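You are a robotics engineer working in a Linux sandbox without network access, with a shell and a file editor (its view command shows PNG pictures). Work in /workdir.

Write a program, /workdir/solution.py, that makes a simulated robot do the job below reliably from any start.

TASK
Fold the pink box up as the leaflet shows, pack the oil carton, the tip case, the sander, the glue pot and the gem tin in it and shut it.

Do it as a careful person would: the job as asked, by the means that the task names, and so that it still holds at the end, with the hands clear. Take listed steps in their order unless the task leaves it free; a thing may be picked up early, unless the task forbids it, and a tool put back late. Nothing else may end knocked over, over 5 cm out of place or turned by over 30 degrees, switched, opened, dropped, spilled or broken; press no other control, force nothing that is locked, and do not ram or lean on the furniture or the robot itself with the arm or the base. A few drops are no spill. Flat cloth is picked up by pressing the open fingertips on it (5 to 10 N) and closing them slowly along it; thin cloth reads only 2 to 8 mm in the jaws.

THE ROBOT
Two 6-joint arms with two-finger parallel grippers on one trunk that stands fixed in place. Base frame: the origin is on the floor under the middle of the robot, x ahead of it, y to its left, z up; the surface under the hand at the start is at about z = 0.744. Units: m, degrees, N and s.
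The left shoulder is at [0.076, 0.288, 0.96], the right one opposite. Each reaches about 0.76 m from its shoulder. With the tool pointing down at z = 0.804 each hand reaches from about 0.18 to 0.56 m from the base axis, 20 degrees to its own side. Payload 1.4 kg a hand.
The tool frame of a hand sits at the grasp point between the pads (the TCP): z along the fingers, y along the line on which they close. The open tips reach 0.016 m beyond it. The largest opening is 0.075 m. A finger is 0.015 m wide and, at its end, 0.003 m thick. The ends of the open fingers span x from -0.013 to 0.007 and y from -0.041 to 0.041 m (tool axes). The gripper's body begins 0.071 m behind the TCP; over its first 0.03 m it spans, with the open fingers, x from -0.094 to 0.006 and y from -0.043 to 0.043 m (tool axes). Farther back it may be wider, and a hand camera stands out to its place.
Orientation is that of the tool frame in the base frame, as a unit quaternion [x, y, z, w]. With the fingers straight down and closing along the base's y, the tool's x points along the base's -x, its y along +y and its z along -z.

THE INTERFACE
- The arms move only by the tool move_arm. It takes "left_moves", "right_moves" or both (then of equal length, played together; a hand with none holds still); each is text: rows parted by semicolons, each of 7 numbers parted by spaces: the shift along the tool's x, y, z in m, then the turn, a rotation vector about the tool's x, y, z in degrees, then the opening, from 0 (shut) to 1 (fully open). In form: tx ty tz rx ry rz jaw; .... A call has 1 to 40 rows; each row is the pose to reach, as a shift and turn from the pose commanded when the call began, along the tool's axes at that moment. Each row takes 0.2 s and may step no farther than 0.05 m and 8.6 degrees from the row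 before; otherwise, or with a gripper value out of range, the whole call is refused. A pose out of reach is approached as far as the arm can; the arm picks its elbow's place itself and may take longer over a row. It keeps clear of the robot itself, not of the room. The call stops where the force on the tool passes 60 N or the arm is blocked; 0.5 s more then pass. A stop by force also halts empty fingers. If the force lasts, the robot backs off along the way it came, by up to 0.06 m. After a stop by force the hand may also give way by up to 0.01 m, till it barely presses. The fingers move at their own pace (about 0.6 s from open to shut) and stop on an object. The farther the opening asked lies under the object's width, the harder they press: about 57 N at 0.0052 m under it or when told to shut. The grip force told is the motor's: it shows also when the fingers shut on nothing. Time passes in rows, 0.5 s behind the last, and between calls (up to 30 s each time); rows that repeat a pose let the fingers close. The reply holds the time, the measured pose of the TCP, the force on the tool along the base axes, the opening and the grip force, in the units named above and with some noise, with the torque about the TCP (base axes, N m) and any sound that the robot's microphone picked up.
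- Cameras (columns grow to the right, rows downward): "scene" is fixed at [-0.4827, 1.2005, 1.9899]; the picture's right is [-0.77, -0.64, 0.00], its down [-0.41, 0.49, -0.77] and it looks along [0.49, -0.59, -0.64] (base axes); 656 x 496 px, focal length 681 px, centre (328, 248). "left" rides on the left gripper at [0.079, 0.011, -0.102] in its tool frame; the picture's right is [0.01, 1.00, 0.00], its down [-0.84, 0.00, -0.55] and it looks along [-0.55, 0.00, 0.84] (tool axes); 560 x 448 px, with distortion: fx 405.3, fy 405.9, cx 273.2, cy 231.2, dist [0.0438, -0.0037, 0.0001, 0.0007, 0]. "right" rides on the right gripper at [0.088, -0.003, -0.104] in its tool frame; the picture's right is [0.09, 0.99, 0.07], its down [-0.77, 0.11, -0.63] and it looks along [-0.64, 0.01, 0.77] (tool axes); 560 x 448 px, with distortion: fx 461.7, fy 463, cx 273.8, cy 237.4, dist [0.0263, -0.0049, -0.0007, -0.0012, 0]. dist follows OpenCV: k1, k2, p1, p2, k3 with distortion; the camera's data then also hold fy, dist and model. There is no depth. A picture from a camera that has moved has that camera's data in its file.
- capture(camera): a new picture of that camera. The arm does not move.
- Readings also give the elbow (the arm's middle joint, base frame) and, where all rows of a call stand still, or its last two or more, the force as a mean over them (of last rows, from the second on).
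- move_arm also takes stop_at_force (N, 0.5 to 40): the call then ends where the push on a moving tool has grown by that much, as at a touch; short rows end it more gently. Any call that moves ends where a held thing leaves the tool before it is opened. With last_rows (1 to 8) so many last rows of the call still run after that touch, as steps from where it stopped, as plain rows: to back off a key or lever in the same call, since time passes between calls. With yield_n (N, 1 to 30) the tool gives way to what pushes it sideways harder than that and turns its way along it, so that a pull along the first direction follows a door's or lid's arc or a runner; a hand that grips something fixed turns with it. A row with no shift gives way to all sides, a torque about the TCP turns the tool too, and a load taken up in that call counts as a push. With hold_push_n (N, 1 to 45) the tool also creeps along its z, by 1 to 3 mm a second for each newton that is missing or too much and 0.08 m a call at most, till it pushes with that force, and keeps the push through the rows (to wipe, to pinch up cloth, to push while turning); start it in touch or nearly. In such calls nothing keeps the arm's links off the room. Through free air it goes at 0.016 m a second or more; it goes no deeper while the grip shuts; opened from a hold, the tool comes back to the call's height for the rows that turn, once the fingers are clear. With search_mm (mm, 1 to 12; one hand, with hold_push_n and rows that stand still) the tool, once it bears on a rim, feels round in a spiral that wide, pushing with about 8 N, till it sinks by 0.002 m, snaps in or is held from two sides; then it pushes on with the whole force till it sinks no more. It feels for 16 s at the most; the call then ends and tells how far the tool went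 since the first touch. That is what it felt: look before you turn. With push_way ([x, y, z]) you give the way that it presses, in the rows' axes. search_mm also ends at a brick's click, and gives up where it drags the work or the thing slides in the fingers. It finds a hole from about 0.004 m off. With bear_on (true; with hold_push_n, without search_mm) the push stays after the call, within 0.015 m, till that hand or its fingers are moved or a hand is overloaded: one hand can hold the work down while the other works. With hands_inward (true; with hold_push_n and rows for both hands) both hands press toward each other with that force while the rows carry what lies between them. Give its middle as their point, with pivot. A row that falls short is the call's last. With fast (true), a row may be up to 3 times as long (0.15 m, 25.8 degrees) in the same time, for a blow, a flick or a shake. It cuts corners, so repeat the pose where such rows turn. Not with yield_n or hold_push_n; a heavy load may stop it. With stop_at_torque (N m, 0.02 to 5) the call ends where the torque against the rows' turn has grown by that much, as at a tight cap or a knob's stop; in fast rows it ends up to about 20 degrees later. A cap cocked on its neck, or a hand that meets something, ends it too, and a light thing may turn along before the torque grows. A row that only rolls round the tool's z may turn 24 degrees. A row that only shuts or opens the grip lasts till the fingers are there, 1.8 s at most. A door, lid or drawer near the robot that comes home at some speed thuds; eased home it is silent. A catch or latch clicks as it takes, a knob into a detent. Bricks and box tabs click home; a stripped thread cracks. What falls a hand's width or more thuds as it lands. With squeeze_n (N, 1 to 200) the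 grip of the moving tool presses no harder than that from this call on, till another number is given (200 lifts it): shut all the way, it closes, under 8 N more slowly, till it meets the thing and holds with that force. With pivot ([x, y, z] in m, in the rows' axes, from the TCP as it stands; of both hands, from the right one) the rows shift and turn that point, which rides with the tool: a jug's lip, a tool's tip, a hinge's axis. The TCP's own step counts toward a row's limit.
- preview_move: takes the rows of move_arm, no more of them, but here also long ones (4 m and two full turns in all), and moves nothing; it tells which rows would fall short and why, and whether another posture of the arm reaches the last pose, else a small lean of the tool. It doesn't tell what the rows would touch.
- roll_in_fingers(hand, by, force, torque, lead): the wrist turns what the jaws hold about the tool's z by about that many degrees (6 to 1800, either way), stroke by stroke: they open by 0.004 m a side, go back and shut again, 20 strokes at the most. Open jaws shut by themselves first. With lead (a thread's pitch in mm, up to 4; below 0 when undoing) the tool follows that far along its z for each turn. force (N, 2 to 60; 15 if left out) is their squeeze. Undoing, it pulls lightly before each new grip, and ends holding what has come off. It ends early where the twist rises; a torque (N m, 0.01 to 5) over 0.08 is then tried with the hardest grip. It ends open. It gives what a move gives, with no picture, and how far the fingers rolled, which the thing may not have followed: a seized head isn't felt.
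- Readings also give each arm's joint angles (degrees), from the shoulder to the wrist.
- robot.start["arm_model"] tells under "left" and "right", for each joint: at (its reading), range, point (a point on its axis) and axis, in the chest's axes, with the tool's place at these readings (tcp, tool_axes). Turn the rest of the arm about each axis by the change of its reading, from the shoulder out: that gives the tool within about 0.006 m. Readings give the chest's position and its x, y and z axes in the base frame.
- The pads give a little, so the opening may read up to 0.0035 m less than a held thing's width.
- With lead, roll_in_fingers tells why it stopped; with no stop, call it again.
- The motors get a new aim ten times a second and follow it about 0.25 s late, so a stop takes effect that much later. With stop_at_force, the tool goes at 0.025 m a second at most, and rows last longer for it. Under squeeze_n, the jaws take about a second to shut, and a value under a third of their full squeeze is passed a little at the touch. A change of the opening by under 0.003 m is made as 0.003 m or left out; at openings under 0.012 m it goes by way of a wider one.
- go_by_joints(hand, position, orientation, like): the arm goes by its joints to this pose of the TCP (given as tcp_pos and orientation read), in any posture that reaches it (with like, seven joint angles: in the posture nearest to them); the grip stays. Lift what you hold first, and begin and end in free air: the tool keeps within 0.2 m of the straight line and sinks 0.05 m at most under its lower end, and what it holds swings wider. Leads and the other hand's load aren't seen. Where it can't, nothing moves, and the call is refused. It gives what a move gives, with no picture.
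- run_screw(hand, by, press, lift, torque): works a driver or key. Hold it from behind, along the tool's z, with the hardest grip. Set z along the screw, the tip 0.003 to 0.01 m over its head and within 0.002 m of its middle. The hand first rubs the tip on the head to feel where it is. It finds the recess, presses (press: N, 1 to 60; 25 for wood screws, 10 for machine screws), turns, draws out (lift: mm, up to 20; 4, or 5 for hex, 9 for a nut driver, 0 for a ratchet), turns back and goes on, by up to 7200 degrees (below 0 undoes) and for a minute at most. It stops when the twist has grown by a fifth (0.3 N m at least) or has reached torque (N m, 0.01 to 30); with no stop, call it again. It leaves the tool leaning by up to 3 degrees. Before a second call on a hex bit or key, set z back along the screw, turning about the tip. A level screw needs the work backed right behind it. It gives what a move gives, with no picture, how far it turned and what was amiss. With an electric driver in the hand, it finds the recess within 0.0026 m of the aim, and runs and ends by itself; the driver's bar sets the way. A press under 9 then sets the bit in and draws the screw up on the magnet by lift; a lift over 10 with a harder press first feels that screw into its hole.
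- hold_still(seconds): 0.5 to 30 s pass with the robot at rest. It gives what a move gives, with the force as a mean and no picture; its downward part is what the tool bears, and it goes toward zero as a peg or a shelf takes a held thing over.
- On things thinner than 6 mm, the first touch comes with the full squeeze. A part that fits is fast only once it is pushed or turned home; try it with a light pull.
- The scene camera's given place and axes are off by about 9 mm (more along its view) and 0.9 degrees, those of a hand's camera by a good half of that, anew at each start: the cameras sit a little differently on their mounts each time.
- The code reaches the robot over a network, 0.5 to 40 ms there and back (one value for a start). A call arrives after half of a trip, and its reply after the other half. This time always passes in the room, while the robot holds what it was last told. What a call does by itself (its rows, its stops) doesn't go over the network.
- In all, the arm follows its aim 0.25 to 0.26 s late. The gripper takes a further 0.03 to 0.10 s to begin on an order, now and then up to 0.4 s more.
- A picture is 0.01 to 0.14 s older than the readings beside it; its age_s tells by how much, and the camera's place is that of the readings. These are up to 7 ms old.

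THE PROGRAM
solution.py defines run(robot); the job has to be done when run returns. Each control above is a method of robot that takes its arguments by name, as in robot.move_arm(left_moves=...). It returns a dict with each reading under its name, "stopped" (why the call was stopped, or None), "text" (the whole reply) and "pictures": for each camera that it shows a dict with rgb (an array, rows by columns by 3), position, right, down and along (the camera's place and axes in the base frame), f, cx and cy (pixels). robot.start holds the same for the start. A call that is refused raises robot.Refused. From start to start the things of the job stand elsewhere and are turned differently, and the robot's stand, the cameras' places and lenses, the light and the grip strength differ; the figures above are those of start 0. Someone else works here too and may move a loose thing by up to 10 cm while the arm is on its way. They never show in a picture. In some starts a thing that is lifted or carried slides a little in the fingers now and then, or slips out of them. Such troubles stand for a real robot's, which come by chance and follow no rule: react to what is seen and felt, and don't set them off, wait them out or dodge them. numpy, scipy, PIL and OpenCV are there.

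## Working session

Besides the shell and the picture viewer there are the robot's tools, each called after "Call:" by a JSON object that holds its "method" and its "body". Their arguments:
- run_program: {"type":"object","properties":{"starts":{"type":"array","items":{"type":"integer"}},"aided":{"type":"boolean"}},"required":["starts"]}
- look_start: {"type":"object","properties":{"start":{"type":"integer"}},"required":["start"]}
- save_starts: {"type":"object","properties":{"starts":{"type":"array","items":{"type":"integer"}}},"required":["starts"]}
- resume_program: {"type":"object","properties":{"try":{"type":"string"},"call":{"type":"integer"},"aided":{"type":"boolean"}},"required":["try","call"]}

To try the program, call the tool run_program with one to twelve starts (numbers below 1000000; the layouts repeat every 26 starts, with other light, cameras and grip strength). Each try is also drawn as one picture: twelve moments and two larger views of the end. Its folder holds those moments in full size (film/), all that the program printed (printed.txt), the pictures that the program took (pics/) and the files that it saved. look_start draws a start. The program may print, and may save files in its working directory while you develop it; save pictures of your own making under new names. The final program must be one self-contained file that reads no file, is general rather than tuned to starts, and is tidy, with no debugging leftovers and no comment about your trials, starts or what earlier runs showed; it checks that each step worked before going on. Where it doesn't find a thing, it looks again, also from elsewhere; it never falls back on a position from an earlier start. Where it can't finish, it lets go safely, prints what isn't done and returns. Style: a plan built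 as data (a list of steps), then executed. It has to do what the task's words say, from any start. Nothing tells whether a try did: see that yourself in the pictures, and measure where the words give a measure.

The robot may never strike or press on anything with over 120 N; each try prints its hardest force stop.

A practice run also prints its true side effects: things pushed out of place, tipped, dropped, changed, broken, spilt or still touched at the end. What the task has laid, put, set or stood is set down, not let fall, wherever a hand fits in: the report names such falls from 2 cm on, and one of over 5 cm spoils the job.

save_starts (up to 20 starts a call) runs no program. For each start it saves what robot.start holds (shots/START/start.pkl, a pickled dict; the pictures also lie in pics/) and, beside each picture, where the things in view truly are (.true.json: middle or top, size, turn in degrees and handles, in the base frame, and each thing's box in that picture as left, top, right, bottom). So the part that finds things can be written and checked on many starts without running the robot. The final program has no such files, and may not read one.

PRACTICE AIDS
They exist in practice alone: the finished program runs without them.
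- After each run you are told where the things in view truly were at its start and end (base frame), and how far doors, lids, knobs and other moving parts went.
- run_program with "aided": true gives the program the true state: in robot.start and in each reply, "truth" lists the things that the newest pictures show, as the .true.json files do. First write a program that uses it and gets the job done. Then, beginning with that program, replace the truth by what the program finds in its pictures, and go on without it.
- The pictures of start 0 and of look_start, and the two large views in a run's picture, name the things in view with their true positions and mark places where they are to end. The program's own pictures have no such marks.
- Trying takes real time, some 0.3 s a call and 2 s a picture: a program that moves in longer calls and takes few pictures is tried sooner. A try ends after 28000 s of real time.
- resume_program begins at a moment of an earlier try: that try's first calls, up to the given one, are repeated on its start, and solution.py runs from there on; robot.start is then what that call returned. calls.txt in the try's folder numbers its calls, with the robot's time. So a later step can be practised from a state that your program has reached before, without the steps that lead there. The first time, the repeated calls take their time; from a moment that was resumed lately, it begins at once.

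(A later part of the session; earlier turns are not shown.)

View /workdir/runs/178_start264/film.png

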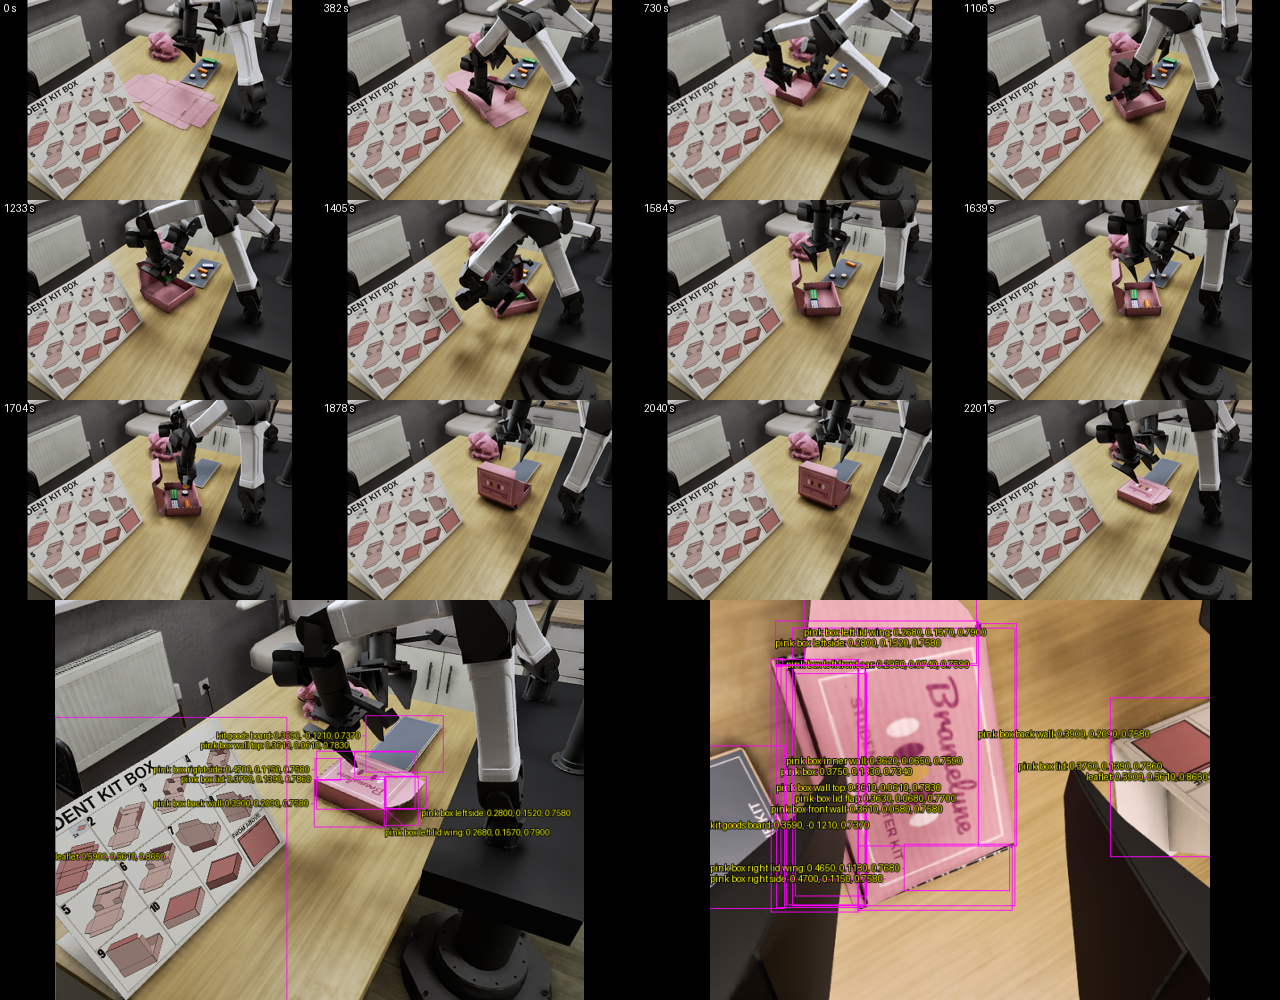

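View /workdir/runs/178_start280/film.png

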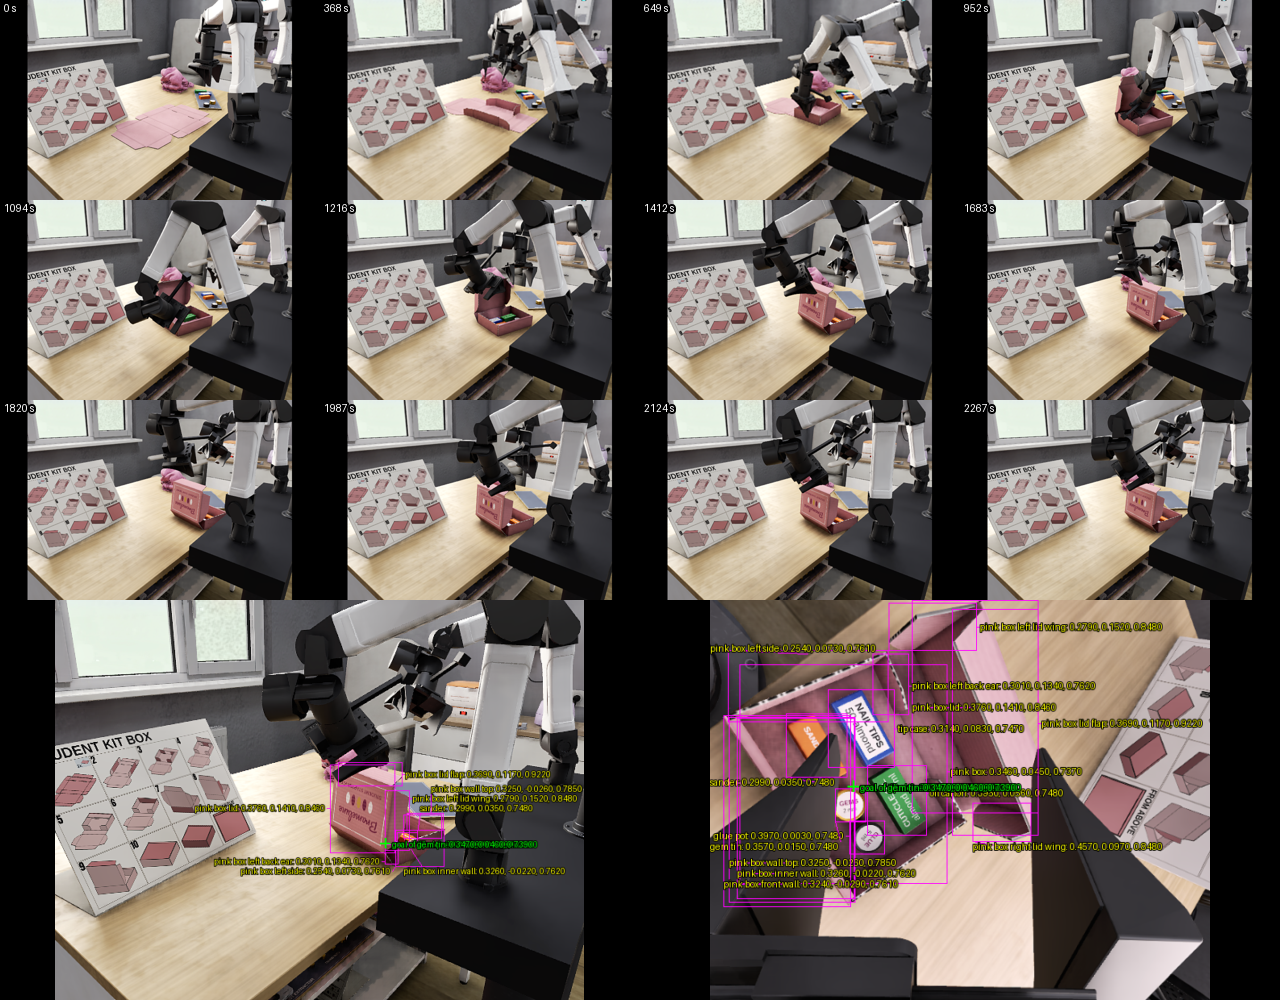

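```bash
cd /workdir && for s in 280 264 267 281 259; do echo "== $s"; cat runs/178_start$s/printed.txt; done; ls runs/178_start264/film; ls runs/178_start264/pics | grep png | tail -20; cat src/m_shut.py; cat src/z_run.py
```

```text
== 280
left side and right side: the left side does not rise
Not done: shut the lid
== 264
left back ear: the left back ear has escaped the pinch
left back ear: the left back ear has escaped the pinch
sander: the fingers missed the sander
The box is folded, packed and shut.
== 267
left side and right side: the hands find no room
The box is folded, packed and shut.
== 281
oil carton: the oil carton has slipped out
oil carton: the oil carton has slipped out
The box is folded, packed and shut.
== 259
left wing: the left wing has escaped the pinch
oil carton: the oil carton has slipped out
The box is folded, packed and shut.
00_0s.png
01_382s.png
02_730s.png
03_1106s.png
04_1233s.png
05_1405s.png
06_1584s.png
07_1639s.png
08_1704s.png
09_1878s.png
10_2040s.png
11_2201s.png
899_scene.png
903_left.png
904_right.png
905_scene.png
909_left.png
910_right.png
911_scene.png
915_left.png
916_right.png
917_scene.png
918_right.png
928_left.png
929_right.png
930_scene.png
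939_left.png
940_right.png
941_scene.png
997_left.png
998_right.png
999_scene.png


SHUT = {"back wall": 88, "lid": 92, "flap": 88}


def on_lid(opening, along, above=0, push=(0, 0), gap=45, slant=30):
    """The inner fingertip on the lid, at a distance from its crease; the outer one hangs before the flap."""
    back, down = rot(Z, -opening)[:2, 0], -rot(Z, -opening)[:2, 1]
    return Row((153.2, 48.3) - along * back - (above + 1.5) * down, slant - opening, gap, push @ np.array([back, down]), 1)


def tuck_draft(box, hand):
    """One hand swings the lid over and then backs the box up. The other stops the box from sliding,
    then takes the lid over and tucks the flap in."""
    def swing(angles, push=0, off=4, along=25):
        place, normal = riding(angles, [48.3, along], off)
        return Row(place, max(42, 124 - sum(angles)), 0, push * normal)

    def stop(place, push=0):
        return Row(place, 42, 0, (push, 0))

    wall, lid, flap = (box.angles[name] for name in COVER)
    over, ajar = swing((90, 76), 1.5, along=80), min(180 - wall - lid, 21)
    moments = [  # back wall, lid and flap; the hand behind; the hand in front
        ((wall, lid, flap), swing((wall, lid), off=40, along=50), stop((-45, 75))),
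        ((wall, lid, flap), swing((wall, lid), off=15, along=35), stop((-15, 25))),
        ((wall, lid, flap), swing((wall, lid), along=30), stop((-4, 25))),
        ((65, 47, flap), swing((65, 47), 2), stop((-4, 25), 1)),
        ((80, 53, flap), swing((80, 53), 3.5), stop((-4, 25), 1.5)),
        ((90, 66, flap), swing((90, 64), 5.5), stop((-4, 25), 1.5)),
        ((90, 72, flap), swing((90, 79), 2.5, along=80), stop((-4, 22), 2)),
        ((90, 70, flap), over, stop((-40, 60))),
        ((90, 70, flap), over, on_lid(23, 150, 45, slant=40)),
        ((90, 70, flap), over, on_lid(23, 126, 20, slant=35)),
        ((90, 70, flap), over, on_lid(ajar, 126)),
        ((86, 72, flap), swing((90, 76), off=30, along=65), on_lid(ajar, 126)),
        ((86, 72, flap), stop((-28, 80)), on_lid(ajar, 126)),
        ((86, 72, flap), stop((-32, 36)), on_lid(ajar, 126)),
        ((86, 72, flap), stop((-7, 36)), on_lid(ajar, 126)),
        ((86, 72, flap), stop((-7, 36)), on_lid(ajar, 115)),
        ((86, 72, 90), stop((-7, 36), 2.5), on_lid(ajar, 105, 0, (3.5, 0))),
        ((86, 72, 108), stop((-7, 36), 4), on_lid(ajar, 98, 1, (5, 0))),
        ((86, 84, 105), stop((-7, 36), 4), on_lid(10.5, 98, 1, (5, 0.5))),
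        ((86, 84, 95), stop((-7, 36), 1), on_lid(10.5, 98, 0, (1.5, 1), 49, 13)),
        ((86, 84, 95), stop((-7, 36)), on_lid(9, 98, 0, (0, 1), 75, 8)),
        ((86, 90, 92), stop((-17, 36)), on_lid(1.5, 98, 0, (0, 1), 75, 2)),
        ((86, 90, 92), stop((-45, 75)), on_lid(3, 110, 60, gap=75, slant=20)),
    ]
    states, behind, before = zip(*moments)
    return [box.folded(dict(zip(COVER, state))) for state in states], [
        across(hand, box, "front wall", before, (*FRONT, *FRONT_EARS, "lid", "flap"), range(-30, 31, 10)),
        across(OTHER[hand], box, "back wall", behind, (*BACK, "left back ear", "right back ear"), range(-60, 61, 15), (-20, 0, 20))]


def bear_down(rig, hand, aims, least, most):
    """Go to these aims; the hand presses harder and harder until it has come down to its own. Returns the push."""
    for push in range(max(least, 0), most + 1):
        rig.move({**aims, hand: replace(aims[hand], force=aims[hand].force - push * Z)}, 0.04, 3)
        if rig.where(hand)[2] < aims[hand].at[2] + 0.0005:
            break
    return push


def set_lid(job, hand, flush):
    """Ease the lid down and hold it there while its creases set. The flap's friction then keeps it shut."""
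    bear_down(job.rig, hand, {hand: flush.shifted(0)}, 1, 11)
    for _ in range(2):
        job.rig.wait(30)
    job.rig.move({hand: flush.shifted(0.01 * Z)}, rows=8)


def tuck_lid(job):
    hand, before, behind = job.engage(job.stand(tuck_draft, (0.37, 0.11, 70)))
    rig, other, push = job.rig, OTHER[hand], 0
    rig.move({hand: before[:7], other: behind[:7]}, 0.06, 4)
    rig.wait(30)  # fresh creases spring so hard that they would push the box away
    along = job.box.folded({"back wall": 90, "lid": 76}).frame("lid")[0][:, 0]
    stuck = along * np.clip((rig.where(other) - behind[6].at) @ along, -0.04, 0)  # a finger that doesn't slide would drag the box
    behind[6:11] = [replace(aim, at=aim.at + stuck) for aim in behind[6:11]]
    rig.move({hand: before[6:-5], other: behind[6:-5]}, 0.06, 4)
    for front, back in zip(before[-5:-2], behind[-5:-2]):
        push = bear_down(rig, hand, {hand: front, other: back}, push - 1, 4)
    rig.move({other: behind[-2]})
    set_lid(job, hand, before[-2])
    rig.move({hand: before[-1], other: behind[-1]})


def mend_cover(job, peak):
    """Lead the back wall, the lid and the flap to these angles and back, to set creases that have given."""
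    now, rest = [job.box.angles[name] for name in COVER], (40, 36, 67)
    try:
        lead_lid(job, dict.fromkeys(HANDS, tab_grip("flap")), [*np.linspace(now, peak, 4)[1:], rest], 15, 4, (0.42, 0.15, 20))
        job.box = job.box.folded(dict(zip(COVER, rest)))
        job.look(*COVER)
    except Failed:  # it may yet be tucked in as it is
        job.recover("flap")


def shut_lid(job, _):
    def opening():
        return 180 - sum(job.box.angles[crease] for crease in BACK)

    if opening() > 60 and job.box.angles["flap"] < 56:
        mend_cover(job, (32, 20, 115))
    if opening() > 120:
        mend_cover(job, (88, 30, 52))
    if opening() > 13:
        tuck_lid(job)
    else:
        shut = job.box.folded(SHUT)
        hand, way, _ = job.engage(job.cheapest(
            ([shut] * 3, [pinning(h, shut, 3, 0, [(250, 0, 0)], "lid"), job.viewer(OTHER[h], shut.origin, 3)]) for h in HANDS))
        set_lid(job, hand, way[2].shifted(0.003 * Z))
        job.rig.move({hand: way[0]})
    job.box = job.box.folded(SHUT)
    job.look(*BACK)
    if opening() > 25:
        job.box = job.box.folded({"back wall": 50, "lid": 50, "flap": 55})
        job.look(*COVER)
    return opening() < 4


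@dataclass
class Step:
    """An attempt on a subject; it is repeated until it reports that it has worked."""

    title: str
    attempt: callable
    subject: str
    tries: int = 7


PLAN = [
    Step("find the", survey, "blank"),
    Step("fold up the", fold_sides, "left side and right side", 16),
    *(Step("fold in the", fold_ear, f"{side} {end} ear") for side in HANDS[::-1] for end in ("front", "back")),
    Step("fold and lock the", fold_front, "front wall"),
    Step("raise the", fold_back, "back wall"),
    *(Step("fold in the", fold_wing, f"{side} wing") for side in HANDS),
    Step("fold in the", fold_flap, "flap"),
    *(Step("pack the", pack, name, 16) for name in GOODS),
    Step("shut the", shut_lid, "lid"),
]


def carry_out(job, step):
    job.planner.shunned.clear()
    for _ in range(step.tries):
        try:
            if step.subject in job.achieved or step.attempt(job, step.subject):
                job.achieved.add(step.subject)
                return True
        except (Failed, job.rig.robot.Refused) as trouble:
            print(f"{step.subject}: {trouble}")
            job.recover(step.subject)
    return False


def run(robot):
    job = Job(robot)
    for number, step in enumerate(PLAN):
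        if not carry_out(job, step):
            job.let_go()
            print("Not done:", "; ".join(f"{step.title} {step.subject}" for step in PLAN[number:]))
            return
    print("The box is folded, packed and shut.")
```

```bash
cd /workdir && nproc && ls src && ls runs/178_start280/pics | grep png | sort -n | tail -75 | tr '\n' ' '; echo; ls runs/178_start264/pics | grep png | sort -n | tail -45 | tr '\n' ' '; echo; tail -60 runs/178_start280/calls.txt | cut -c1-170; ls -la --time-style=full-iso runs/178_start*/film.png | awk '{print $7,$9}'
```

```text
2
a_head.py
b_arm.py
c_rig.py
d_box.py
e_plan.py
f_view.py
g_eyes.py
h_find.py
i_strokes.py
j_job.py
k_fold.py
l_pack.py
m_shut.py
z_run.py
875_right.png 885_left.png 886_right.png 887_scene.png 895_left.png 896_right.png 897_scene.png 909_left.png 910_right.png 911_scene.png 912_right.png 922_left.png 923_right.png 924_scene.png 932_left.png 933_right.png 934_scene.png 941_left.png 942_right.png 943_scene.png 944_right.png 954_left.png 955_right.png 956_scene.png 964_left.png 965_right.png 966_scene.png 982_left.png 983_right.png 984_scene.png 1011_left.png 1012_right.png 1013_scene.png 1017_left.png 1018_right.png 1019_scene.png 1044_left.png 1045_right.png 1046_scene.png 1050_left.png 1051_right.png 1052_scene.png 1077_left.png 1078_right.png 1079_scene.png 1083_left.png 1084_right.png 1085_scene.png 1110_left.png 1111_right.png 1112_scene.png 1116_left.png 1117_right.png 1118_scene.png 1143_left.png 1144_right.png 1145_scene.png 1149_left.png 1150_right.png 1151_scene.png 1181_left.png 1182_right.png 1183_scene.png 1210_left.png 1211_right.png 1212_scene.png 1216_left.png 1217_right.png 1218_scene.png 1243_left.png 1244_right.png 1245_scene.png 1249_left.png 1250_right.png 1251_scene.png 
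1294_scene.png 1302_left.png 1303_right.png 1304_scene.png 1305_right.png 1315_left.png 1316_right.png 1317_scene.png 1325_left.png 1326_right.png 1327_scene.png 1333_left.png 1334_right.png 1335_scene.png 1336_left.png 1349_left.png 1350_right.png 1351_scene.png 1359_left.png 1360_right.png 1361_scene.png 1378_left.png 1379_right.png 1380_scene.png 1407_left.png 1408_right.png 1409_scene.png 1413_left.png 1414_right.png 1415_scene.png 1435_left.png 1436_right.png 1437_scene.png 1464_left.png 1465_right.png 1466_scene.png 1470_left.png 1471_right.png 1472_scene.png 1493_left.png 1494_right.png 1495_scene.png 1524_left.png 1525_right.png 1526_scene.png 
1161 2047.6 s move_arm
1162 2048.8 s move_arm
1163 2049.9 s move_arm
1164 2051.0 s move_arm
1165 2051.9 s move_arm
1166 2053.0 s move_arm
1167 2083.5 s hold_still
1168 2114.1 s hold_still
1169 2116.2 s move_arm
1170 2117.5 s move_arm
1171 2117.7 s preview_move
1172 2117.7 s preview_move
1173 2120.7 s move_arm
1174 2120.7 s capture
1175 2120.7 s capture
1176 2120.8 s capture
1177 2121.9 s preview_move
1178 2121.9 s preview_move
1179 2123.5 s move_arm
1180 2123.5 s capture
1181 2123.6 s capture
1182 2123.6 s capture
1183 2124.9 s preview_move
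1184 2125.0 s preview_move
1185 2128.7 s move_arm
1186 2135.3 s move_arm
1187 2165.8 s hold_still
1188 2174.5 s move_arm
1189 2178.8 s move_arm
1190 2180.2 s move_arm
1191 2181.3 s move_arm
1192 2182.4 s move_arm
1193 2183.6 s move_arm
1194 2184.7 s move_arm
1195 2185.8 s move_arm
1196 2187.0 s move_arm
1197 2187.7 s move_arm
1198 2188.8 s move_arm
1199 2219.4 s hold_still
1200 2249.9 s hold_still
1201 2252.0 s move_arm
1202 2253.4 s move_arm
1203 2253.5 s preview_move
1204 2253.6 s preview_move
1205 2255.7 s move_arm
1206 2255.7 s capture
1207 2255.8 s capture
1208 2255.8 s capture
1209 2257.2 s preview_move
1210 2257.2 s preview_move
1211 2260.2 s move_arm
1212 2260.2 s capture
1213 2260.2 s capture
1214 2260.3 s capture
1215 2262.6 s go_by_joints
1216 2263.3 s go_by_joints
1217 2264.5 s move_arm
1218 2265.2 s move_arm
1219 2265.9 s go_by_joints
1220 2266.7 s go_by_joints
00:00:00.000000000 runs/178_start259/film.png
00:00:00.000000000 runs/178_start260/film.png
00:00:00.000000000 runs/178_start261/film.png
00:00:00.000000000 runs/178_start262/film.png
00:00:00.000000000 runs/178_start263/film.png
00:00:00.000000000 runs/178_start264/film.png
00:00:00.000000000 runs/178_start265/film.png
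00:00:00.000000000 runs/178_start266/film.png
00:00:00.000000000 runs/178_start267/film.png
00:00:00.000000000 runs/178_start268/film.png
00:00:00.000000000 runs/178_start280/film.png
00:00:00.000000000 runs/178_start281/film.png
```

```bash
cd /workdir && grep -n "^class Job" -A175 solution.py; grep -n "^def fold_wing" -B2 -A50 solution.py
```

```text
1441:class Job:
1442-    """What is known of the work, and the doings that all steps share."""
1443-
1444-    def __init__(self, robot):
1445-        self.rig = Rig(robot)
1446-        self.eyes, self.planner = Eyes(self.rig), Planner(self.rig)
1447-        self.box = Box(np.array([0.4, 0.15, TABLE]), 0)  # where to look first
1448-        self.goods = {}  # where each thing to pack was last seen
1449-        self.unseen = {}  # where a close look has failed to show a thing
1450-        self.lost = set()  # things that a whole search has failed to find
1451-        self.carried = set()  # things that a hand has held, and that may so be in the box
1452-        self.tidied = Counter()  # how often a hand has gone for a thing that lay in the box, but too near a wall
1453-        self.packed = {}  # where each packed thing lies, in the box's own axes
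1454-        self.begun = []  # hands and joint angles with which the latest move began
1455-        self.achieved = set()
1456-
1457-    @property
1458-    def loose(self):
1459-        """The creases that are bent, and not locked by the front wall's tabs."""
1460-        locked = LOCKED if "front wall" in self.achieved else ()
1461-        return [name for name, angle in self.box.angles.items() if abs(angle) > 3 and name not in locked]
1462-
1463-    def choose(self, boxes, strokes):
1464-        """Cost, route and ways of the best pair of candidates that the robot's own check allows."""
1465-        for cost, ways in islice(self.planner.ranking(boxes, strokes), 7):
1466-            route, price = self.planner.route({h: way[0] for h, way in ways.items()}, boxes[0])
1467-            if price < 2 and all(self.rig.allows(route, ways, spare) for spare in (0.005, 0)):
1468-                return cost, route, ways
1469-        return np.inf, None, None
1470-
1471-    def engage(self, choice):
1472-        """Bring the hands to the beginnings of the chosen ways."""
1473-        _, route, ways = choice
1474-        if not ways:
1475-            raise Failed("the hands find no room")
1476-        self.begun = list(zip(HANDS, route[-1]))
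1477-        self.rig.travel(route, {h: way[0] for h, way in ways.items()})
1478-        return next(iter(ways)), *ways.values()
1479-
1480-    def cheapest(self, drafts):
1481-        return min((self.choose(*draft) for draft in drafts), key=lambda choice: choice[0])
1482-
1483-    def viewer(self, hand, target, count=1, swing=0, dip=60):
1484-        return viewing(hand, self.eyes.mount[hand], target, swing - 50 * SIGN[hand], count, dip)
1485-
1486-    def pictures(self, targets, swing=0, dip=60):
1487-        self.engage(self.choose([self.box], [self.viewer(h, target, 1, swing, dip) for h, target in zip(HANDS, targets)]))
1488-        return [self.eyes.take(camera) for camera in Eyes.CAMERAS]
1489-
1490-    def adopt(self, box, share):
1491-        if share > Eyes.ENOUGH:
1492-            self.box, self.planner.table = box, box.origin[2] - CARD / 2
1493-        return share > Eyes.ENOUGH
1494-
1495-    def look(self, *creases):
1496-        """Find the box's place and the angles of these creases, from elsewhere if need be."""
1497-        best = 0
1498-        for swing, wanted in ((0, 0.7), (30, Eyes.SURE), (-30, Eyes.ENOUGH)):
1499-            middles = [self.box.place(name, PANELS[name].outline.mean(0)) for name in creases]
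1500-            targets, views = [np.mean([self.box.rim.mean(0), *middles * 3], 0)] * 2, []
1501-            if "inner wall" in creases:  # which may stand edge-on to the usual views
1502-                views += self.pictures(targets, 20 - swing, 38)
1503-            views += self.pictures(targets, swing)
1504-            box = self.eyes.search(views, self.eyes.relocate(views[-3:], self.box) if swing else self.box, creases)
1505-            box, share = self.eyes.fit(views, box, sorted({*creases, *self.loose}))
1506-            if share > best - 0.05 and self.adopt(box, share):
1507-                best = max(best, share)
1508-            if best > wanted:
1509-                return
1510-        raise Failed("the box is not to be made out")
1511-
1512-    def glance(self, *creases):
1513-        """Follow a small shift of the box and the folding of these creases, with the hands where they are."""
1514-        views, box = [self.eyes.take(camera) for camera in Eyes.CAMERAS], self.box
1515-        for name in creases:
1516-            box = self.eyes.scan(views, box, name)
1517-        if not self.adopt(*self.eyes.fit(views, box, sorted({*creases, *self.loose}), (20, 12, 8, 5, 3))):
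1518-            raise Failed("the box is not where it was")
1519-        if np.abs(self.box.rim - box.rim).max() > 0.04:
1520-            raise Failed("the box has moved")
1521-
1522-    def stand(self, draft, station):
1523-        """Choose how to do a move. If it can't be done well here, first shift the box toward the station."""
1524-        choice = self.cheapest(draft(self.box, h) for h in HANDS)
1525-        here = np.r_[self.box.origin[:2], self.box.turn]
1526-        least, goal = choice[0] + self.planner.overhang(here) + min(self.planner.crowding(self.box, here), 1) - 0.5, None
1527-        for count, box in enumerate(self.planner.stations(self.box, station) if least > 0.5 else ()):
1528-            cost = self.cheapest(draft(box, h) for h in HANDS)[0]
1529-            if cost < least:
1530-                least, goal = cost, box
1531-            if least < 0.6 + 0.1 * count:
1532-                break
1533-        if goal:
1534-            self.shift(goal)
1535-            return self.cheapest(draft(self.box, h) for h in HANDS * 2)
1536-        return choice
1537-
1538-    def shift(self, goal):
1539-        """Move the box: by a side if one stands, else with fingertips on its floor."""
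1540-        path = self.planner.path(self.box, goal)[0]
1541-        boxes = [path[0]] * 2 + path + [path[-1]] * 2
1542-        strokes = [gripping(h, boxes, side_grip(side), [0.45] * 2 + [0] * len(path) + [0.45] * 2)
1543-                   for h in HANDS for side in self.box.standing]
1544-        hand, way, _ = self.engage(self.cheapest(
1545-            (boxes, [stroke, self.viewer(OTHER[stroke.hand], self.box.origin, len(boxes))])
1546-            for stroke in strokes or [sliding(h, boxes) for h in HANDS]))
1547-        self.rig.move({hand: way[1:3]}, rows=4)
1548-        self.rig.move({hand: [aim.shifted(0.004 * Z) if strokes else aim for aim in way[2:-2]]}, 0.06)
1549-        self.rig.move({hand: way[-3:]}, rows=3)
1550-        self.box = goal
1551-        self.look()
1552-
1553-    @contextmanager
1554-    def holding(self, draft, station):
1555-        """One hand holds the box while the other does a move. Gives that hand, its way and the holder's.
1556-
1557-        The draft makes the box's states and both hands' strokes from a box and the working hand."""
1558-        hand, way, hold = self.engage(self.stand(draft, station))
1559-        planned = self.box
1560-        self.rig.move({OTHER[hand]: hold[1:4]}, 0.06, 4)
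1561-        self.glance()
1562-        way, hold = ([aim.carried(planned, self.box) for aim in aims] for aims in (way, hold))
1563-        yield hand, way, hold
1564-        self.rig.move({OTHER[hand]: hold[2::-1]}, rows=3)
1565-
1566-    def let_go(self):
1567-        """Open what grips and draw both hands back along their fingers."""
1568-        rig = self.rig
1569-        rig.relax()
1570-        rig.squeeze, top = 200, self.box.rim[:, 2].max() + 0.03
1571-        opened = {h: replace(aim, jaw=min(1, aim.jaw + 0.25)) for h, aim in rig.aim.items()}
1572-        with suppress(Failed):
1573-            rig.move(opened, rows=3)
1574-            rig.move({h: backed(aim, 0.06 * (aim.at[2] < top)) for h, aim in opened.items()})
1575-        rig.relax()
1576-
1577-    def expect(self, hand, least, most, complaint):
1578-        if not least < self.rig.gap(hand) < most:
1579-            raise Failed(complaint)
1580-
1581-    def recover(self, subject):
1582-        """Let go, and see what has become of the box before the hands go elsewhere."""
1583-        self.planner.shunned += self.begun
1584-        self.let_go()
1585-        creases = [name for name in PANELS if name in subject]
1586-        for chain in (FRONT, BACK):
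1587-            if any(chain[0] in lineage(name) for name in creases):
1588-                creases = dict.fromkeys((*chain, *creases))
1589-        for see in (self.glance, self.look) if "blank" in self.achieved else ():
1590-            with suppress(Failed):
1591-                see(*creases)
1592-
1593-
1594-MIDDLE = [(u, v, 0) for u in (-40, 0, 40) for v in (-60, -30, 0, 30, 60)]  # places to pin the floor
1595-
1596-
1597-def survey(job, _):
1598-    """Find the blank and what stands around it, and learn the cameras' errors from its outline."""
1599-    eyes, planner = job.eyes, job.planner
1600-    eyes.level.clear()
1601-    views = [eyes.take("scene")]
1602-    planner.obstacles |= find_leaflet(views, TABLE) or {}
1603-    for swing, x in ((-20, 0.42), (-60, 0.5)):
1604-        views += job.pictures([(x, 0.15, TABLE), (x, -0.2, TABLE)], swing, 65)
1605-    score, blank = find_blank(views)
1606-    if score < 0.5:
1607-        raise Failed("no blank in sight")
1608-    job.box = blank
1609-    for shots in (((0, 60), (35, 75), (-35, 75)), ((45, 50), (-45, 50))):
1610-        close = [view for shot in shots for view in job.pictures([job.box.origin] * 2, *shot)]
1611-        eyes.learn_levels(close, job.box, (50, 25))
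1612-        blank, shown = face_blank(close, job.box)
1613-        if not job.adopt(*eyes.fit(close, blank, (), (30, 30, 20, 12, 8, 5, 3, 3), shown)):
1614-            raise Failed("the blank's outline is unclear")
1615-        eyes.learn_levels(close, job.box)
1616-        views += close
1767-
1768-
1769:def fold_wing(job, name):
1770-    """The lid is floppy: the finger behind it leans it on the other hand, so that it can't slip away."""
1771-    rows = [(12, 10, 0, 36), (12, 10, 0, 36), (-2, 8, 0, 36), (0, 0.1, 0, 36), (0, 0.1, 0.7, 34), (0, 0.1, 1.7, 32),
1772-            (0, 0.1, 3.5, 26), (0, 1, 6, 14), (0, 0, 4, 0), (0, 2, 0, 0), (0, 3, 0, 0), (5, 12, 0, 0), (5, 12, 0, 0)]
1773-    sign = SIGN[name.split()[0]]
1774-
1775-    def draft(box, hand):
1776-        now, upright = min(box.angles[name], 80), 90 - sum(box.angles[crease] for crease in BACK)
1777-        boxes = swung(box, name, (now, now, now, now, now / 2 + 43, 86, 103, 125, 150, 140, 110, 94, 94),
1778-                      np.r_[0, 0, 0, np.add([26, 29, 31, 29, 24, 18, 12, 7, 4, 4], upright)])
1779-        return boxes, [crimping(hand, boxes, Grip(name, [(190, sign * 117, 0)], -125 * sign, 35), rows),
1780-                       propping(OTHER[hand], box.folded(dict.fromkeys(BACK, 45)), boxes[3], len(rows), 18)]
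1781-
1782-    if job.box.angles[name] < 50:
1783-        roll_tab(job, name, 106, (0.38, 0.08, 5 * sign), (0, 14))
1784-        job.look(*BACK)
1785-    return job.box.angles[name] > 88 or crimp_tab(job, name, draft, 4, (0.36, 0.1, 20 * sign))
1786-
1787-
1788-def front_draft(rows, yaws, box, hand):
1789-    """One hand clamps a side while the other works across the front wall."""
1790-    boxes = [box] * 3 + [box.folded(dict.fromkeys(LOCKED, 90))] * (len(rows) - 3)
1791-    return boxes, [across(hand, box, "front wall", rows, FRONT + FRONT_EARS, range(-45, 46, 15), yaws, (-0.02, 0, 0.02)),
1792-                   clamping(OTHER[hand], boxes, side_grip(OTHER[hand], (10, 0)), 15)]
1793-
1794-
1795-def raise_front(job):
1796-    """Tip the box by its side to get a fingertip under the front's edge, then sweep that up."""
1797-    def edge(angle, push, depth, tilt):
1798-        return Row(riding([angle], [102.5], 0)[0] + [2 + depth * np.tan(np.radians(tilt)), -depth], tilt, 70, (push, 0))
1799-
1800-    rows = [Row((-118, 70), 18, 70), Row((-116, 3), 18, 70), Row((-100, 1), 18, 70, (1, 0)), Row((-95, 1), 18, 70, (3, 0)),
1801-            edge(14, 4, 20, 18), edge(20, 4.5, 20, 18), edge(30, 4.5, 20, 18), edge(45, 3.5, 20, 18), edge(60, 3, 20, 15),
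1802-            edge(75, 2, 20, 15), edge(88, 2, 24, 15), edge(60, 0, 24, 15), edge(35, 0, 15, 15), Row((-100, 100), 15, 70)]
1803-    with job.holding(partial(front_draft, rows, (-15, 0, 15)), (0.47, 0.08, 0)) as (hand, way, hold):
1804-        job.rig.move({OTHER[hand]: hold[3].shifted(0.05 * Z)}, 0.06)
1805-        job.rig.move({hand: way[:4]}, 0.06, 3)
1806-        job.rig.move({OTHER[hand]: hold[3]}, 0.06)
1807-        job.rig.move({hand: way[4:]}, 0.06, 3)
1808-    job.box = job.box.folded({"front wall": 42})
1809-
1810-
1811-def lock_front(job):
1812-    """Roll the inner wall over the ears, pinch the double wall and press it home till its tabs click."""
1813-    raised, bent = job.box.angles["front wall"], job.box.angles["wall top"] + job.box.angles["inner wall"]
1814-
1815-    def inner(wall, bend, push, off=1.5):
1816-        """The inner finger rides on the inner wall; as that comes level, the outer one drops behind the front wall."""
1817-        wall, bend = max(wall, raised), max(bend, bent)
1818-        place, normal = riding([wall, 0.8 * bend, 0.2 * bend], [48, 6.7, 31], off)
1819-        tilt, gap, inward = (np.interp(bend, (26, 62, 76, 88, 96, 108, 122), values) for values in (
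```

```bash
cd /workdir && python3 dev/pm.py 178_start280 6 0.5 964_left 965_right 966_scene 982_left 983_right 984_scene 1011_left 1012_right 1013_scene 1017_left 1018_right 1019_scene 1044_left 1045_right 1046_scene 2>&1 | tail -3 || true; cat dev/pm.py; ls dev; grep -n "sound\|thud\|click" runs/178_start280/calls.txt | head
```

```text
"""python3 dev/pm.py RUN_START cols scale name... : montage of named pictures"""
import sys,numpy as np,cv2
from PIL import Image
cols=int(sys.argv[2]); sc=float(sys.argv[3]); T=[]
for n in sys.argv[4:]:
    im=np.array(Image.open('/workdir/runs/%s/pics/%s.png'%(sys.argv[1],n)).convert('RGB'))
    if 'scene' in n: im=cv2.resize(im[110:350,150:450],(560,448))
    im=cv2.resize(im,None,fx=sc,fy=sc,interpolation=cv2.INTER_AREA); cv2.putText(im,n,(2,14),0,.5,(255,0,0),2); T.append(im)
T+=[T[0]*0]*(-len(T)%cols)
Image.fromarray(np.vstack([np.hstack(T[k:k+cols]) for k in range(0,len(T),cols)])).save('/workdir/tmp/a.png')
B.py
L.sh
L0.py
O.py
P.sh
S.py
V.py
Z.py
board.py
board2.py
cam0.py
dry.py
e1.py
e10.py
e11.py
e12.py
e13.py
e14.py
e15.py
e16.py
e17.py
e18.py
e19.py
e2.py
e20.py
e21.py
e22.py
e23.py
e24.py
e25.py
e26.py
e27.py
e28.py
e29.py
e3.py
e30.py
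e4.py
e5.py
e6.py
e60.py
e61.py
e62.py
e63.py
e64.py
e65.py
e66.py
e67.py
e7.py
e70.py
e71.py
e72.py
e73.py
e8.py
e9.py
ed.py
end.py
fit0.py
h.py
kin.py
lib0.py
mk.py
mk.sh
mont.py
off.py
pm.py
sc.py
show.sh
sum.sh
tail.py
worlds.pkl
x0.py
x1.py
x2.py
```

```bash
cd /workdir && cat src/g_eyes.py; grep -n "^class View" -A75 solution.py
```

```text
def screws(axes, points):
    """Motions that turn about these axes, as shift of the origin and turn."""
    return np.c_[np.cross(points, axes), axes]


class Eyes:
    """Takes pictures and fits the box to them. Each fit also improves what is known of the cameras.

    A camera's errors: six joint offsets (rad), shift (m) and turn (rad) on its mount, shift of
    the arm's foot, and the width (pixels) by which pink bleeds over an edge."""

    CAMERAS = (*HANDS, "scene")
    ENOUGH, SURE = 0.45, 0.6  # shares of the edges that a usable and a good fit explain
    HAND_ERRORS = np.r_[0.015, 0.02, 0.02, 0.035, 0.035, 0.035, [0.004] * 3, [0.006] * 3, [0.004] * 3, 0.5]
    SCENE_ERRORS = np.r_[[0.001] * 6, [0.008] * 3, [0.01] * 3, [0.001] * 3, 0.5]
    JITTER = np.r_[0.0015, 0.002, 0.002, 0.004, 0.004, 0.004, [0.0003] * 3, [0.0005] * 6, 0.3]  # anew in each picture

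    def __init__(self, rig):
        self.rig, self.mount = rig, {}
        for camera in self.CAMERAS:
            picture = rig.robot.start["pictures"][camera]
            place, axes = rig.reading(camera) if camera in HANDS else (np.zeros(3), np.eye(3))
            lens = unrotvec(rotvec(np.array([picture["right"], picture["down"], picture["along"]]).T))
            self.mount[camera] = (picture["position"] - place) @ axes, axes.T @ lens
        self.known = np.r_[np.zeros(48), TABLE]  # the cameras' errors, then the table's height
        self.weights = np.diag(np.r_[self.HAND_ERRORS, self.HAND_ERRORS, self.SCENE_ERRORS, 0.008] ** -2)
        self.level = {}  # for each camera, the pinkness that parts card from table

    def errors(self, camera):
        return slice(16 * self.CAMERAS.index(camera), 16 * self.CAMERAS.index(camera) + 16)

    def seat(self, view, errors):
        """Give a view the pose that these errors mean; return the motion that each of them makes."""
        place, axes, joints = np.zeros(3), np.eye(3), np.zeros((6, 6))
        if view.camera in HANDS:
            arm, q = self.rig.arm[view.camera], view.q + np.degrees(errors[:6])
            (place, axes), joints = arm.forward(q), screws(*arm.hinges(q))
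            place = place - arm.shift
        shift, turn = self.mount[view.camera]
        view.place, view.axes = place + errors[12:15] + axes @ (shift + errors[6:9]), axes @ unrotvec(errors[9:12]) @ turn
        return np.vstack([joints, np.c_[axes.T, np.zeros((3, 3))], screws(axes.T, view.place), np.eye(3, 6)])

    def take(self, camera):
        rig = self.rig
        picture = rig.robot.capture(camera=camera)["pictures"][camera]
        view = View(camera, picture, rig.joints(camera) if camera in HANDS else None)
        self.seat(view, self.known[self.errors(camera)])
        for h in HANDS:
            view.hide(rig.arm[h].balls(rig.joints(h) + rig.offset[h], rig.gap(h) / OPENING))
        self.tint(view)
        return view

    def tint(self, view):
        """Mark a view's pixels from 1 for card to -1 for anything else."""
        level = self.level.get(view.camera)
        if level is None:
            x, y = grid(np.arange(0.3, 0.8, 0.01), np.arange(-0.4, 0.5, 0.01))
            pixels = view.pixels(np.c_[x, y, np.full(len(x), self.known[-1])])
            values = view.sample(view.pink, pixels)[view.sample(view.free, pixels) > 0]
            level = np.percentile(values, 20) + 0.05 if len(values) else 0.06
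        view.card = np.clip((view.pink - level) / 0.06, -1, 1).astype(np.float32)

    def see_fingertips(self, hand, views):
        """Correct a camera's seat by where its pictures show the tips of the open fingers."""
        view, mount = copy(views[0]), slice(self.errors(hand).start + 6, self.errors(hand).start + 12)
        brightest = np.exp(np.max([v.logs.mean(2) for v in views], 0))

        def expected(errors, z=0.016):
            view.place, view.axes = self.mount[hand][0] + errors[:3], unrotvec(errors[3:]) @ self.mount[hand][1]
            return view.pixels(np.array([[0.0055, side * 0.0397, z] for side in (1, -1)]))

        seen, span = [], np.arange(-40, 40, 0.5)
        for at, root in zip(expected(self.known[mount]), expected(self.known[mount], 0)):
            window = at + span[:, None, None] * unit(at - root) + span[:, None] * (unit(at - root) @ [[0, 1], [-1, 0]])
            shades = view.sample(brightest, window, 1)
            parts = cv2.connectedComponents(np.uint8(shades < np.percentile(shades, [1, 70]).mean()))[1]
            finger = parts == np.bincount(parts[0], parts[0] > 0).argmax()
            top = np.flatnonzero(finger.sum(1) > 2).max(initial=0)
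            if not (6 < top < len(span) - 3 and 0 < finger[top - 6].sum() < 36):
                return
            seen += list(window[top, round(np.flatnonzero(finger[top - 6]).mean())])
        rows = np.zeros((4, len(self.known)))
        rows[:, mount] = approx_fprime(self.known[mount], lambda errors: expected(errors).ravel(), 1e-5)
        self.weights += rows.T @ rows
        self.known += np.linalg.solve(self.weights, rows.T @ (seen - expected(self.known[mount]).ravel()))

    def learn_levels(self, views, box, ranks=(25, 70)):
        """Part card from table halfway between these percentiles of the pinkness on the box and around it."""
        for camera in {view.camera for view in views}:
            inside, outside = [], []
            for view in (view for view in views if view.camera == camera):
                near = cv2.blur((view.render(box) > 0).astype(np.float32), (9, 9))
                around = cv2.dilate(near, np.ones((25, 25))) > 0.01
                inside += list(view.pink[(near > 0.99) & (view.free > 0)][::7])
                outside += list(view.pink[around & (near < 0.01) & (view.free > 0)][::3])
            if min(len(inside), len(outside)) > 200:
                self.level[camera] = 0.55 * np.percentile(inside, ranks[0]) + 0.45 * np.percentile(outside, ranks[1])
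        for view in views:
            self.tint(view)

    @staticmethod
    def likeliest(views, boxes):
        """The box that agrees best with the views; without good reason, the creases stay as in the first."""
        return max(boxes, key=lambda box: sum(view.agreement(box) for view in views)
                   - sum(abs(box.angles[name] - boxes[0].angles[name]) for name in PANELS) / 2)

    def scan(self, views, box, *names):
        tries = [box.folded(dict(zip(names, angles))) for angles in zip(*grid(*[range(-45, 110, 5 * len(names))] * len(names)))]
        return self.likeliest(views, [box] + [b for b in tries if b.possible(names)])

    def relocate(self, views, box):
        """Roughly where a box has got to that was moved far."""
        shifts = np.arange(-0.12, 0.13, 0.03)
        return self.likeliest(views, [box.nudged(by, ()) for by in zip(*grid(shifts, shifts, range(-60, 61, 15)))])

    def search(self, views, box, names):
        """Move the box and the named creases until it agrees best with the views."""
        steps = np.diag([0.002, 0.002, 1] + [2] * len(names))
        pairs = [steps[3 + k] - steps[3 + names.index(PANELS[name].parent)]
                 for k, name in enumerate(names) if PANELS[name].parent in names]
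        if names == FRONT:
            box = self.scan(views, box, *names)
        for size in (8, 4, 2, 1):
            for name in names if size > 2 else ():
                box = self.scan(views, box, name)
            for _ in range(4):
                before = box
                for step in (*steps, *pairs):
                    tries = [box.nudged(sign * size * step, names) for sign in (1, -1)]
                    box = self.likeliest(views, [box] + [b for b in tries if b.possible(names)])
                if box is before:
                    break
        return box

    def fit(self, views, box, names=(), reaches=(10, 6, 4, 3), shown=()):
        """Lay the box's edges on those in the views. Returns it and the share of edge points that fit.

        If it is roughly known where each view shows the box, the first round goes by that."""
        start = np.r_[self.known, np.zeros(3 + len(names) + 16 * len(views))]
        prior = block_diag(self.weights, np.diag(np.r_[0.02, 0.02, 5.0, [6] * len(names), np.tile(self.JITTER, len(views))] ** -2))
        state, own = start.copy(), 52 + len(names)

        def current():
            return replace(box, origin=np.r_[box.origin[:2], state[48] + CARD / 2]).nudged(state[49:own], names)

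        for reach in reaches:
            now, rows, misses = current(), [np.zeros((0, len(state)))], [np.zeros(0)]
            creases = {n: screws([now.frame(n)[0] @ PANELS[n].hinge], now.place(n, PANELS[n].crease))[0] for n in names}
            for k, view in enumerate(views):
                lasting, passing = self.errors(view.camera), slice(own + 16 * k, own + 16 * k + 16)
                errors = state[lasting] + state[passing]
                motions = np.zeros((len(state), 7))
                motions[lasting] = motions[passing] = block_diag(-self.seat(view, errors), 1)
                motions[48:51, :3] = Z, X, Y
                motions[51, :6] = np.radians(screws([Z], now.origin))
                for name, flat, normals in view.edges(now):
                    for i, crease in enumerate(names):
                        motions[52 + i, :6] = np.radians(creases[crease]) * (crease in lineage(name))
                    points = now.place(name, flat)
                    at = view.pixels(points)
                    slope = ((view.pixels(points[:, None] + 1e-4 * np.eye(3)) - at[:, None]) * normals[:, None]).sum(2) / 1e-4
                    rows.append(np.c_[slope, np.cross(points, slope), np.ones(len(at))] @ motions.T)
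                    misses.append(((view.pixels(shown[k].place(name, flat)) - at) * normals).sum(1) if shown
                                  else view.nearest_edge(at + errors[15] * normals, normals, reach))
            rows, misses, shown = np.vstack(rows), np.concatenate(misses), ()
            count, rows, misses = len(rows), rows[np.isfinite(misses)], misses[np.isfinite(misses)]
            step = np.zeros(len(state))
            for scale in (reach, reach / 2, reach / 3, reach / 4):
                trust = 3 / reach ** 2 / (1 + ((misses - rows @ step) / scale) ** 2)
                weights = prior + rows.T @ (trust[:, None] * rows)
                step = np.linalg.solve(weights, rows.T @ (trust * misses) + prior @ (start - state))
            state += step
        share = (np.abs(misses - rows @ step) < 1.5).sum() / max(count, 40)
        if share > self.SURE:
            self.known, self.weights = state[:49], np.linalg.inv(np.linalg.inv(weights)[:49, :49])
            for h in HANDS:
                errors = self.known[self.errors(h)]
                self.rig.offset[h], self.rig.arm[h].shift = np.degrees(errors[:6]), errors[12:15]
        return current(), share
712:class View:
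713-    """A picture freed of distortion, with its camera's pose and the arm's readings at that moment."""
714-
715-    def __init__(self, camera, picture, q):
716-        self.camera, self.q = camera, q
717-        self.focal = np.array([picture["f"], picture.get("fy", picture["f"])])
718-        self.centre = np.array([picture["cx"], picture["cy"]])
719-        matrix = np.vstack([np.c_[np.diag(self.focal), self.centre], Z])
720-        self.rgb = cv2.undistort(np.asarray(picture["rgb"], np.uint8), matrix, np.array(picture.get("dist", [0.0] * 5)))
721-        self.logs = np.log(cv2.GaussianBlur(self.rgb.astype(np.float32), (0, 0), 0.8) + 12)
722-        red, green, blue = self.logs.transpose(2, 0, 1)
723-        self.pink = np.minimum((red + blue) / 2 - green, 0.7 * (red - green) + 0.02)
724-        self.free = np.zeros(self.pink.shape, np.uint8)  # 1 where no part of the robot is in the way
725-        self.free[9:-9, 9:-9] = 1
726-        self.place = self.axes = self.card = None
727-
728-    def depths(self, points):
729-        return (points - self.place) @ self.axes[:, 2]
730-
731-    def pixels(self, points):
732-        local = (points - self.place) @ self.axes
733-        return local[..., :2] / np.maximum(local[..., 2:], 0.01) * self.focal + self.centre
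734-
735-    def on_level(self, pixels, height):
736-        """Where the rays of these pixels come to a height."""
737-        rays = ((pixels - self.centre) / self.focal) @ self.axes[:, :2].T + self.axes[:, 2]
738-        return self.place + rays * (height - self.place[2]) / np.minimum(rays[..., 2:], -0.01)
739-
740-    @staticmethod
741-    def sample(image, pixels, order=0):
742-        return map_coordinates(image, [pixels[..., 1], pixels[..., 0]], order=order)
743-
744-    def hide(self, balls):
745-        """Leave out what an arm covers."""
746-        depths, middles, radii = self.depths(balls), self.pixels(balls), 1.15 * Arm.RADII + 0.003
747-        ring = rot(Z, np.arange(0, 360, 30))[:, :2, 0]
748-        for group in Arm.GROUPS:
749-            rims = [middles[k] + ring * self.focal * radii[k] / depths[k] for k in group if depths[k] > 1.5 * radii[k]]
750-            if rims:
751-                cv2.fillConvexPoly(self.free, cv2.convexHull(np.vstack(rims).astype(np.int32)), 0)
752-
753-    def face(self, box, name):
754-        """Offset from a panel's middle plane to the face that this camera sees."""
755-        turn, shift = box.frame(name)
756-        return np.sign((self.place - shift) @ turn[:, 2]) * CARD / 2 * Z
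757-
758-    def render(self, box, shrink=1):
759-        """Picture of the box: each face bears its panel's number, cut edges and the room 0."""
760-        def remoteness(name):
761-            covered = name == "floor" or "front ear" in name and box.angles["inner wall"] > 45
762-            return covered + np.linalg.norm(box.place(name, PANELS[name].outline.mean(0)) - self.place)
763-
764-        image = np.zeros(np.array(self.pink.shape) // shrink, np.uint8)
765-        for name in sorted(PANELS, key=remoteness, reverse=True):
766-            (turn, shift), face, (ends, out) = box.frame(name), self.face(box, name), CUTS[name]
767-            ends = ends[(((self.place - shift) @ turn - ends[:, 0]) * out).sum(1) > 0]
768-            rims = np.concatenate([ends + face, ends[:, ::-1] - face], 1)
769-            for shapes, number in ((rims, 0), ([PANELS[name].outline + face], list(PANELS).index(name) + 1)):
770-                corners = (self.pixels(box.place(name, shapes)) + 0.5) / shrink - 0.5
771-                cv2.fillPoly(image, list((corners * 16).astype(np.int32)), number, shift=4)
772-        return image
773-
774-    def from_above(self, image, xs, ys, height):
775-        """What a picture shows of a level plane: one row for each x, one column for each y."""
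776-        pixels = self.pixels(np.stack(np.meshgrid(xs, ys, height, indexing="ij"), -1)[:, :, 0]).astype(np.float32)
777-        return cv2.remap(image, pixels, None, cv2.INTER_LINEAR)
778-
779-    @cached_property
780-    def votes(self):
781-        """At half size: how much each pixel speaks for a face of the box, and for a border of one."""
782-        contrast = cv2.morphologyEx(self.logs[..., 1], cv2.MORPH_GRADIENT, np.ones((3, 3)))
783-        return [cv2.resize(image * self.free, None, fx=0.5, fy=0.5, interpolation=cv2.INTER_AREA)
784-                for image in (self.card, np.minimum(8 * contrast, 2) - 0.6)]
785-
786-    def agreement(self, box):
787-        """How pink the picture is on the box's faces, and how rich in contrast along their borders."""
```

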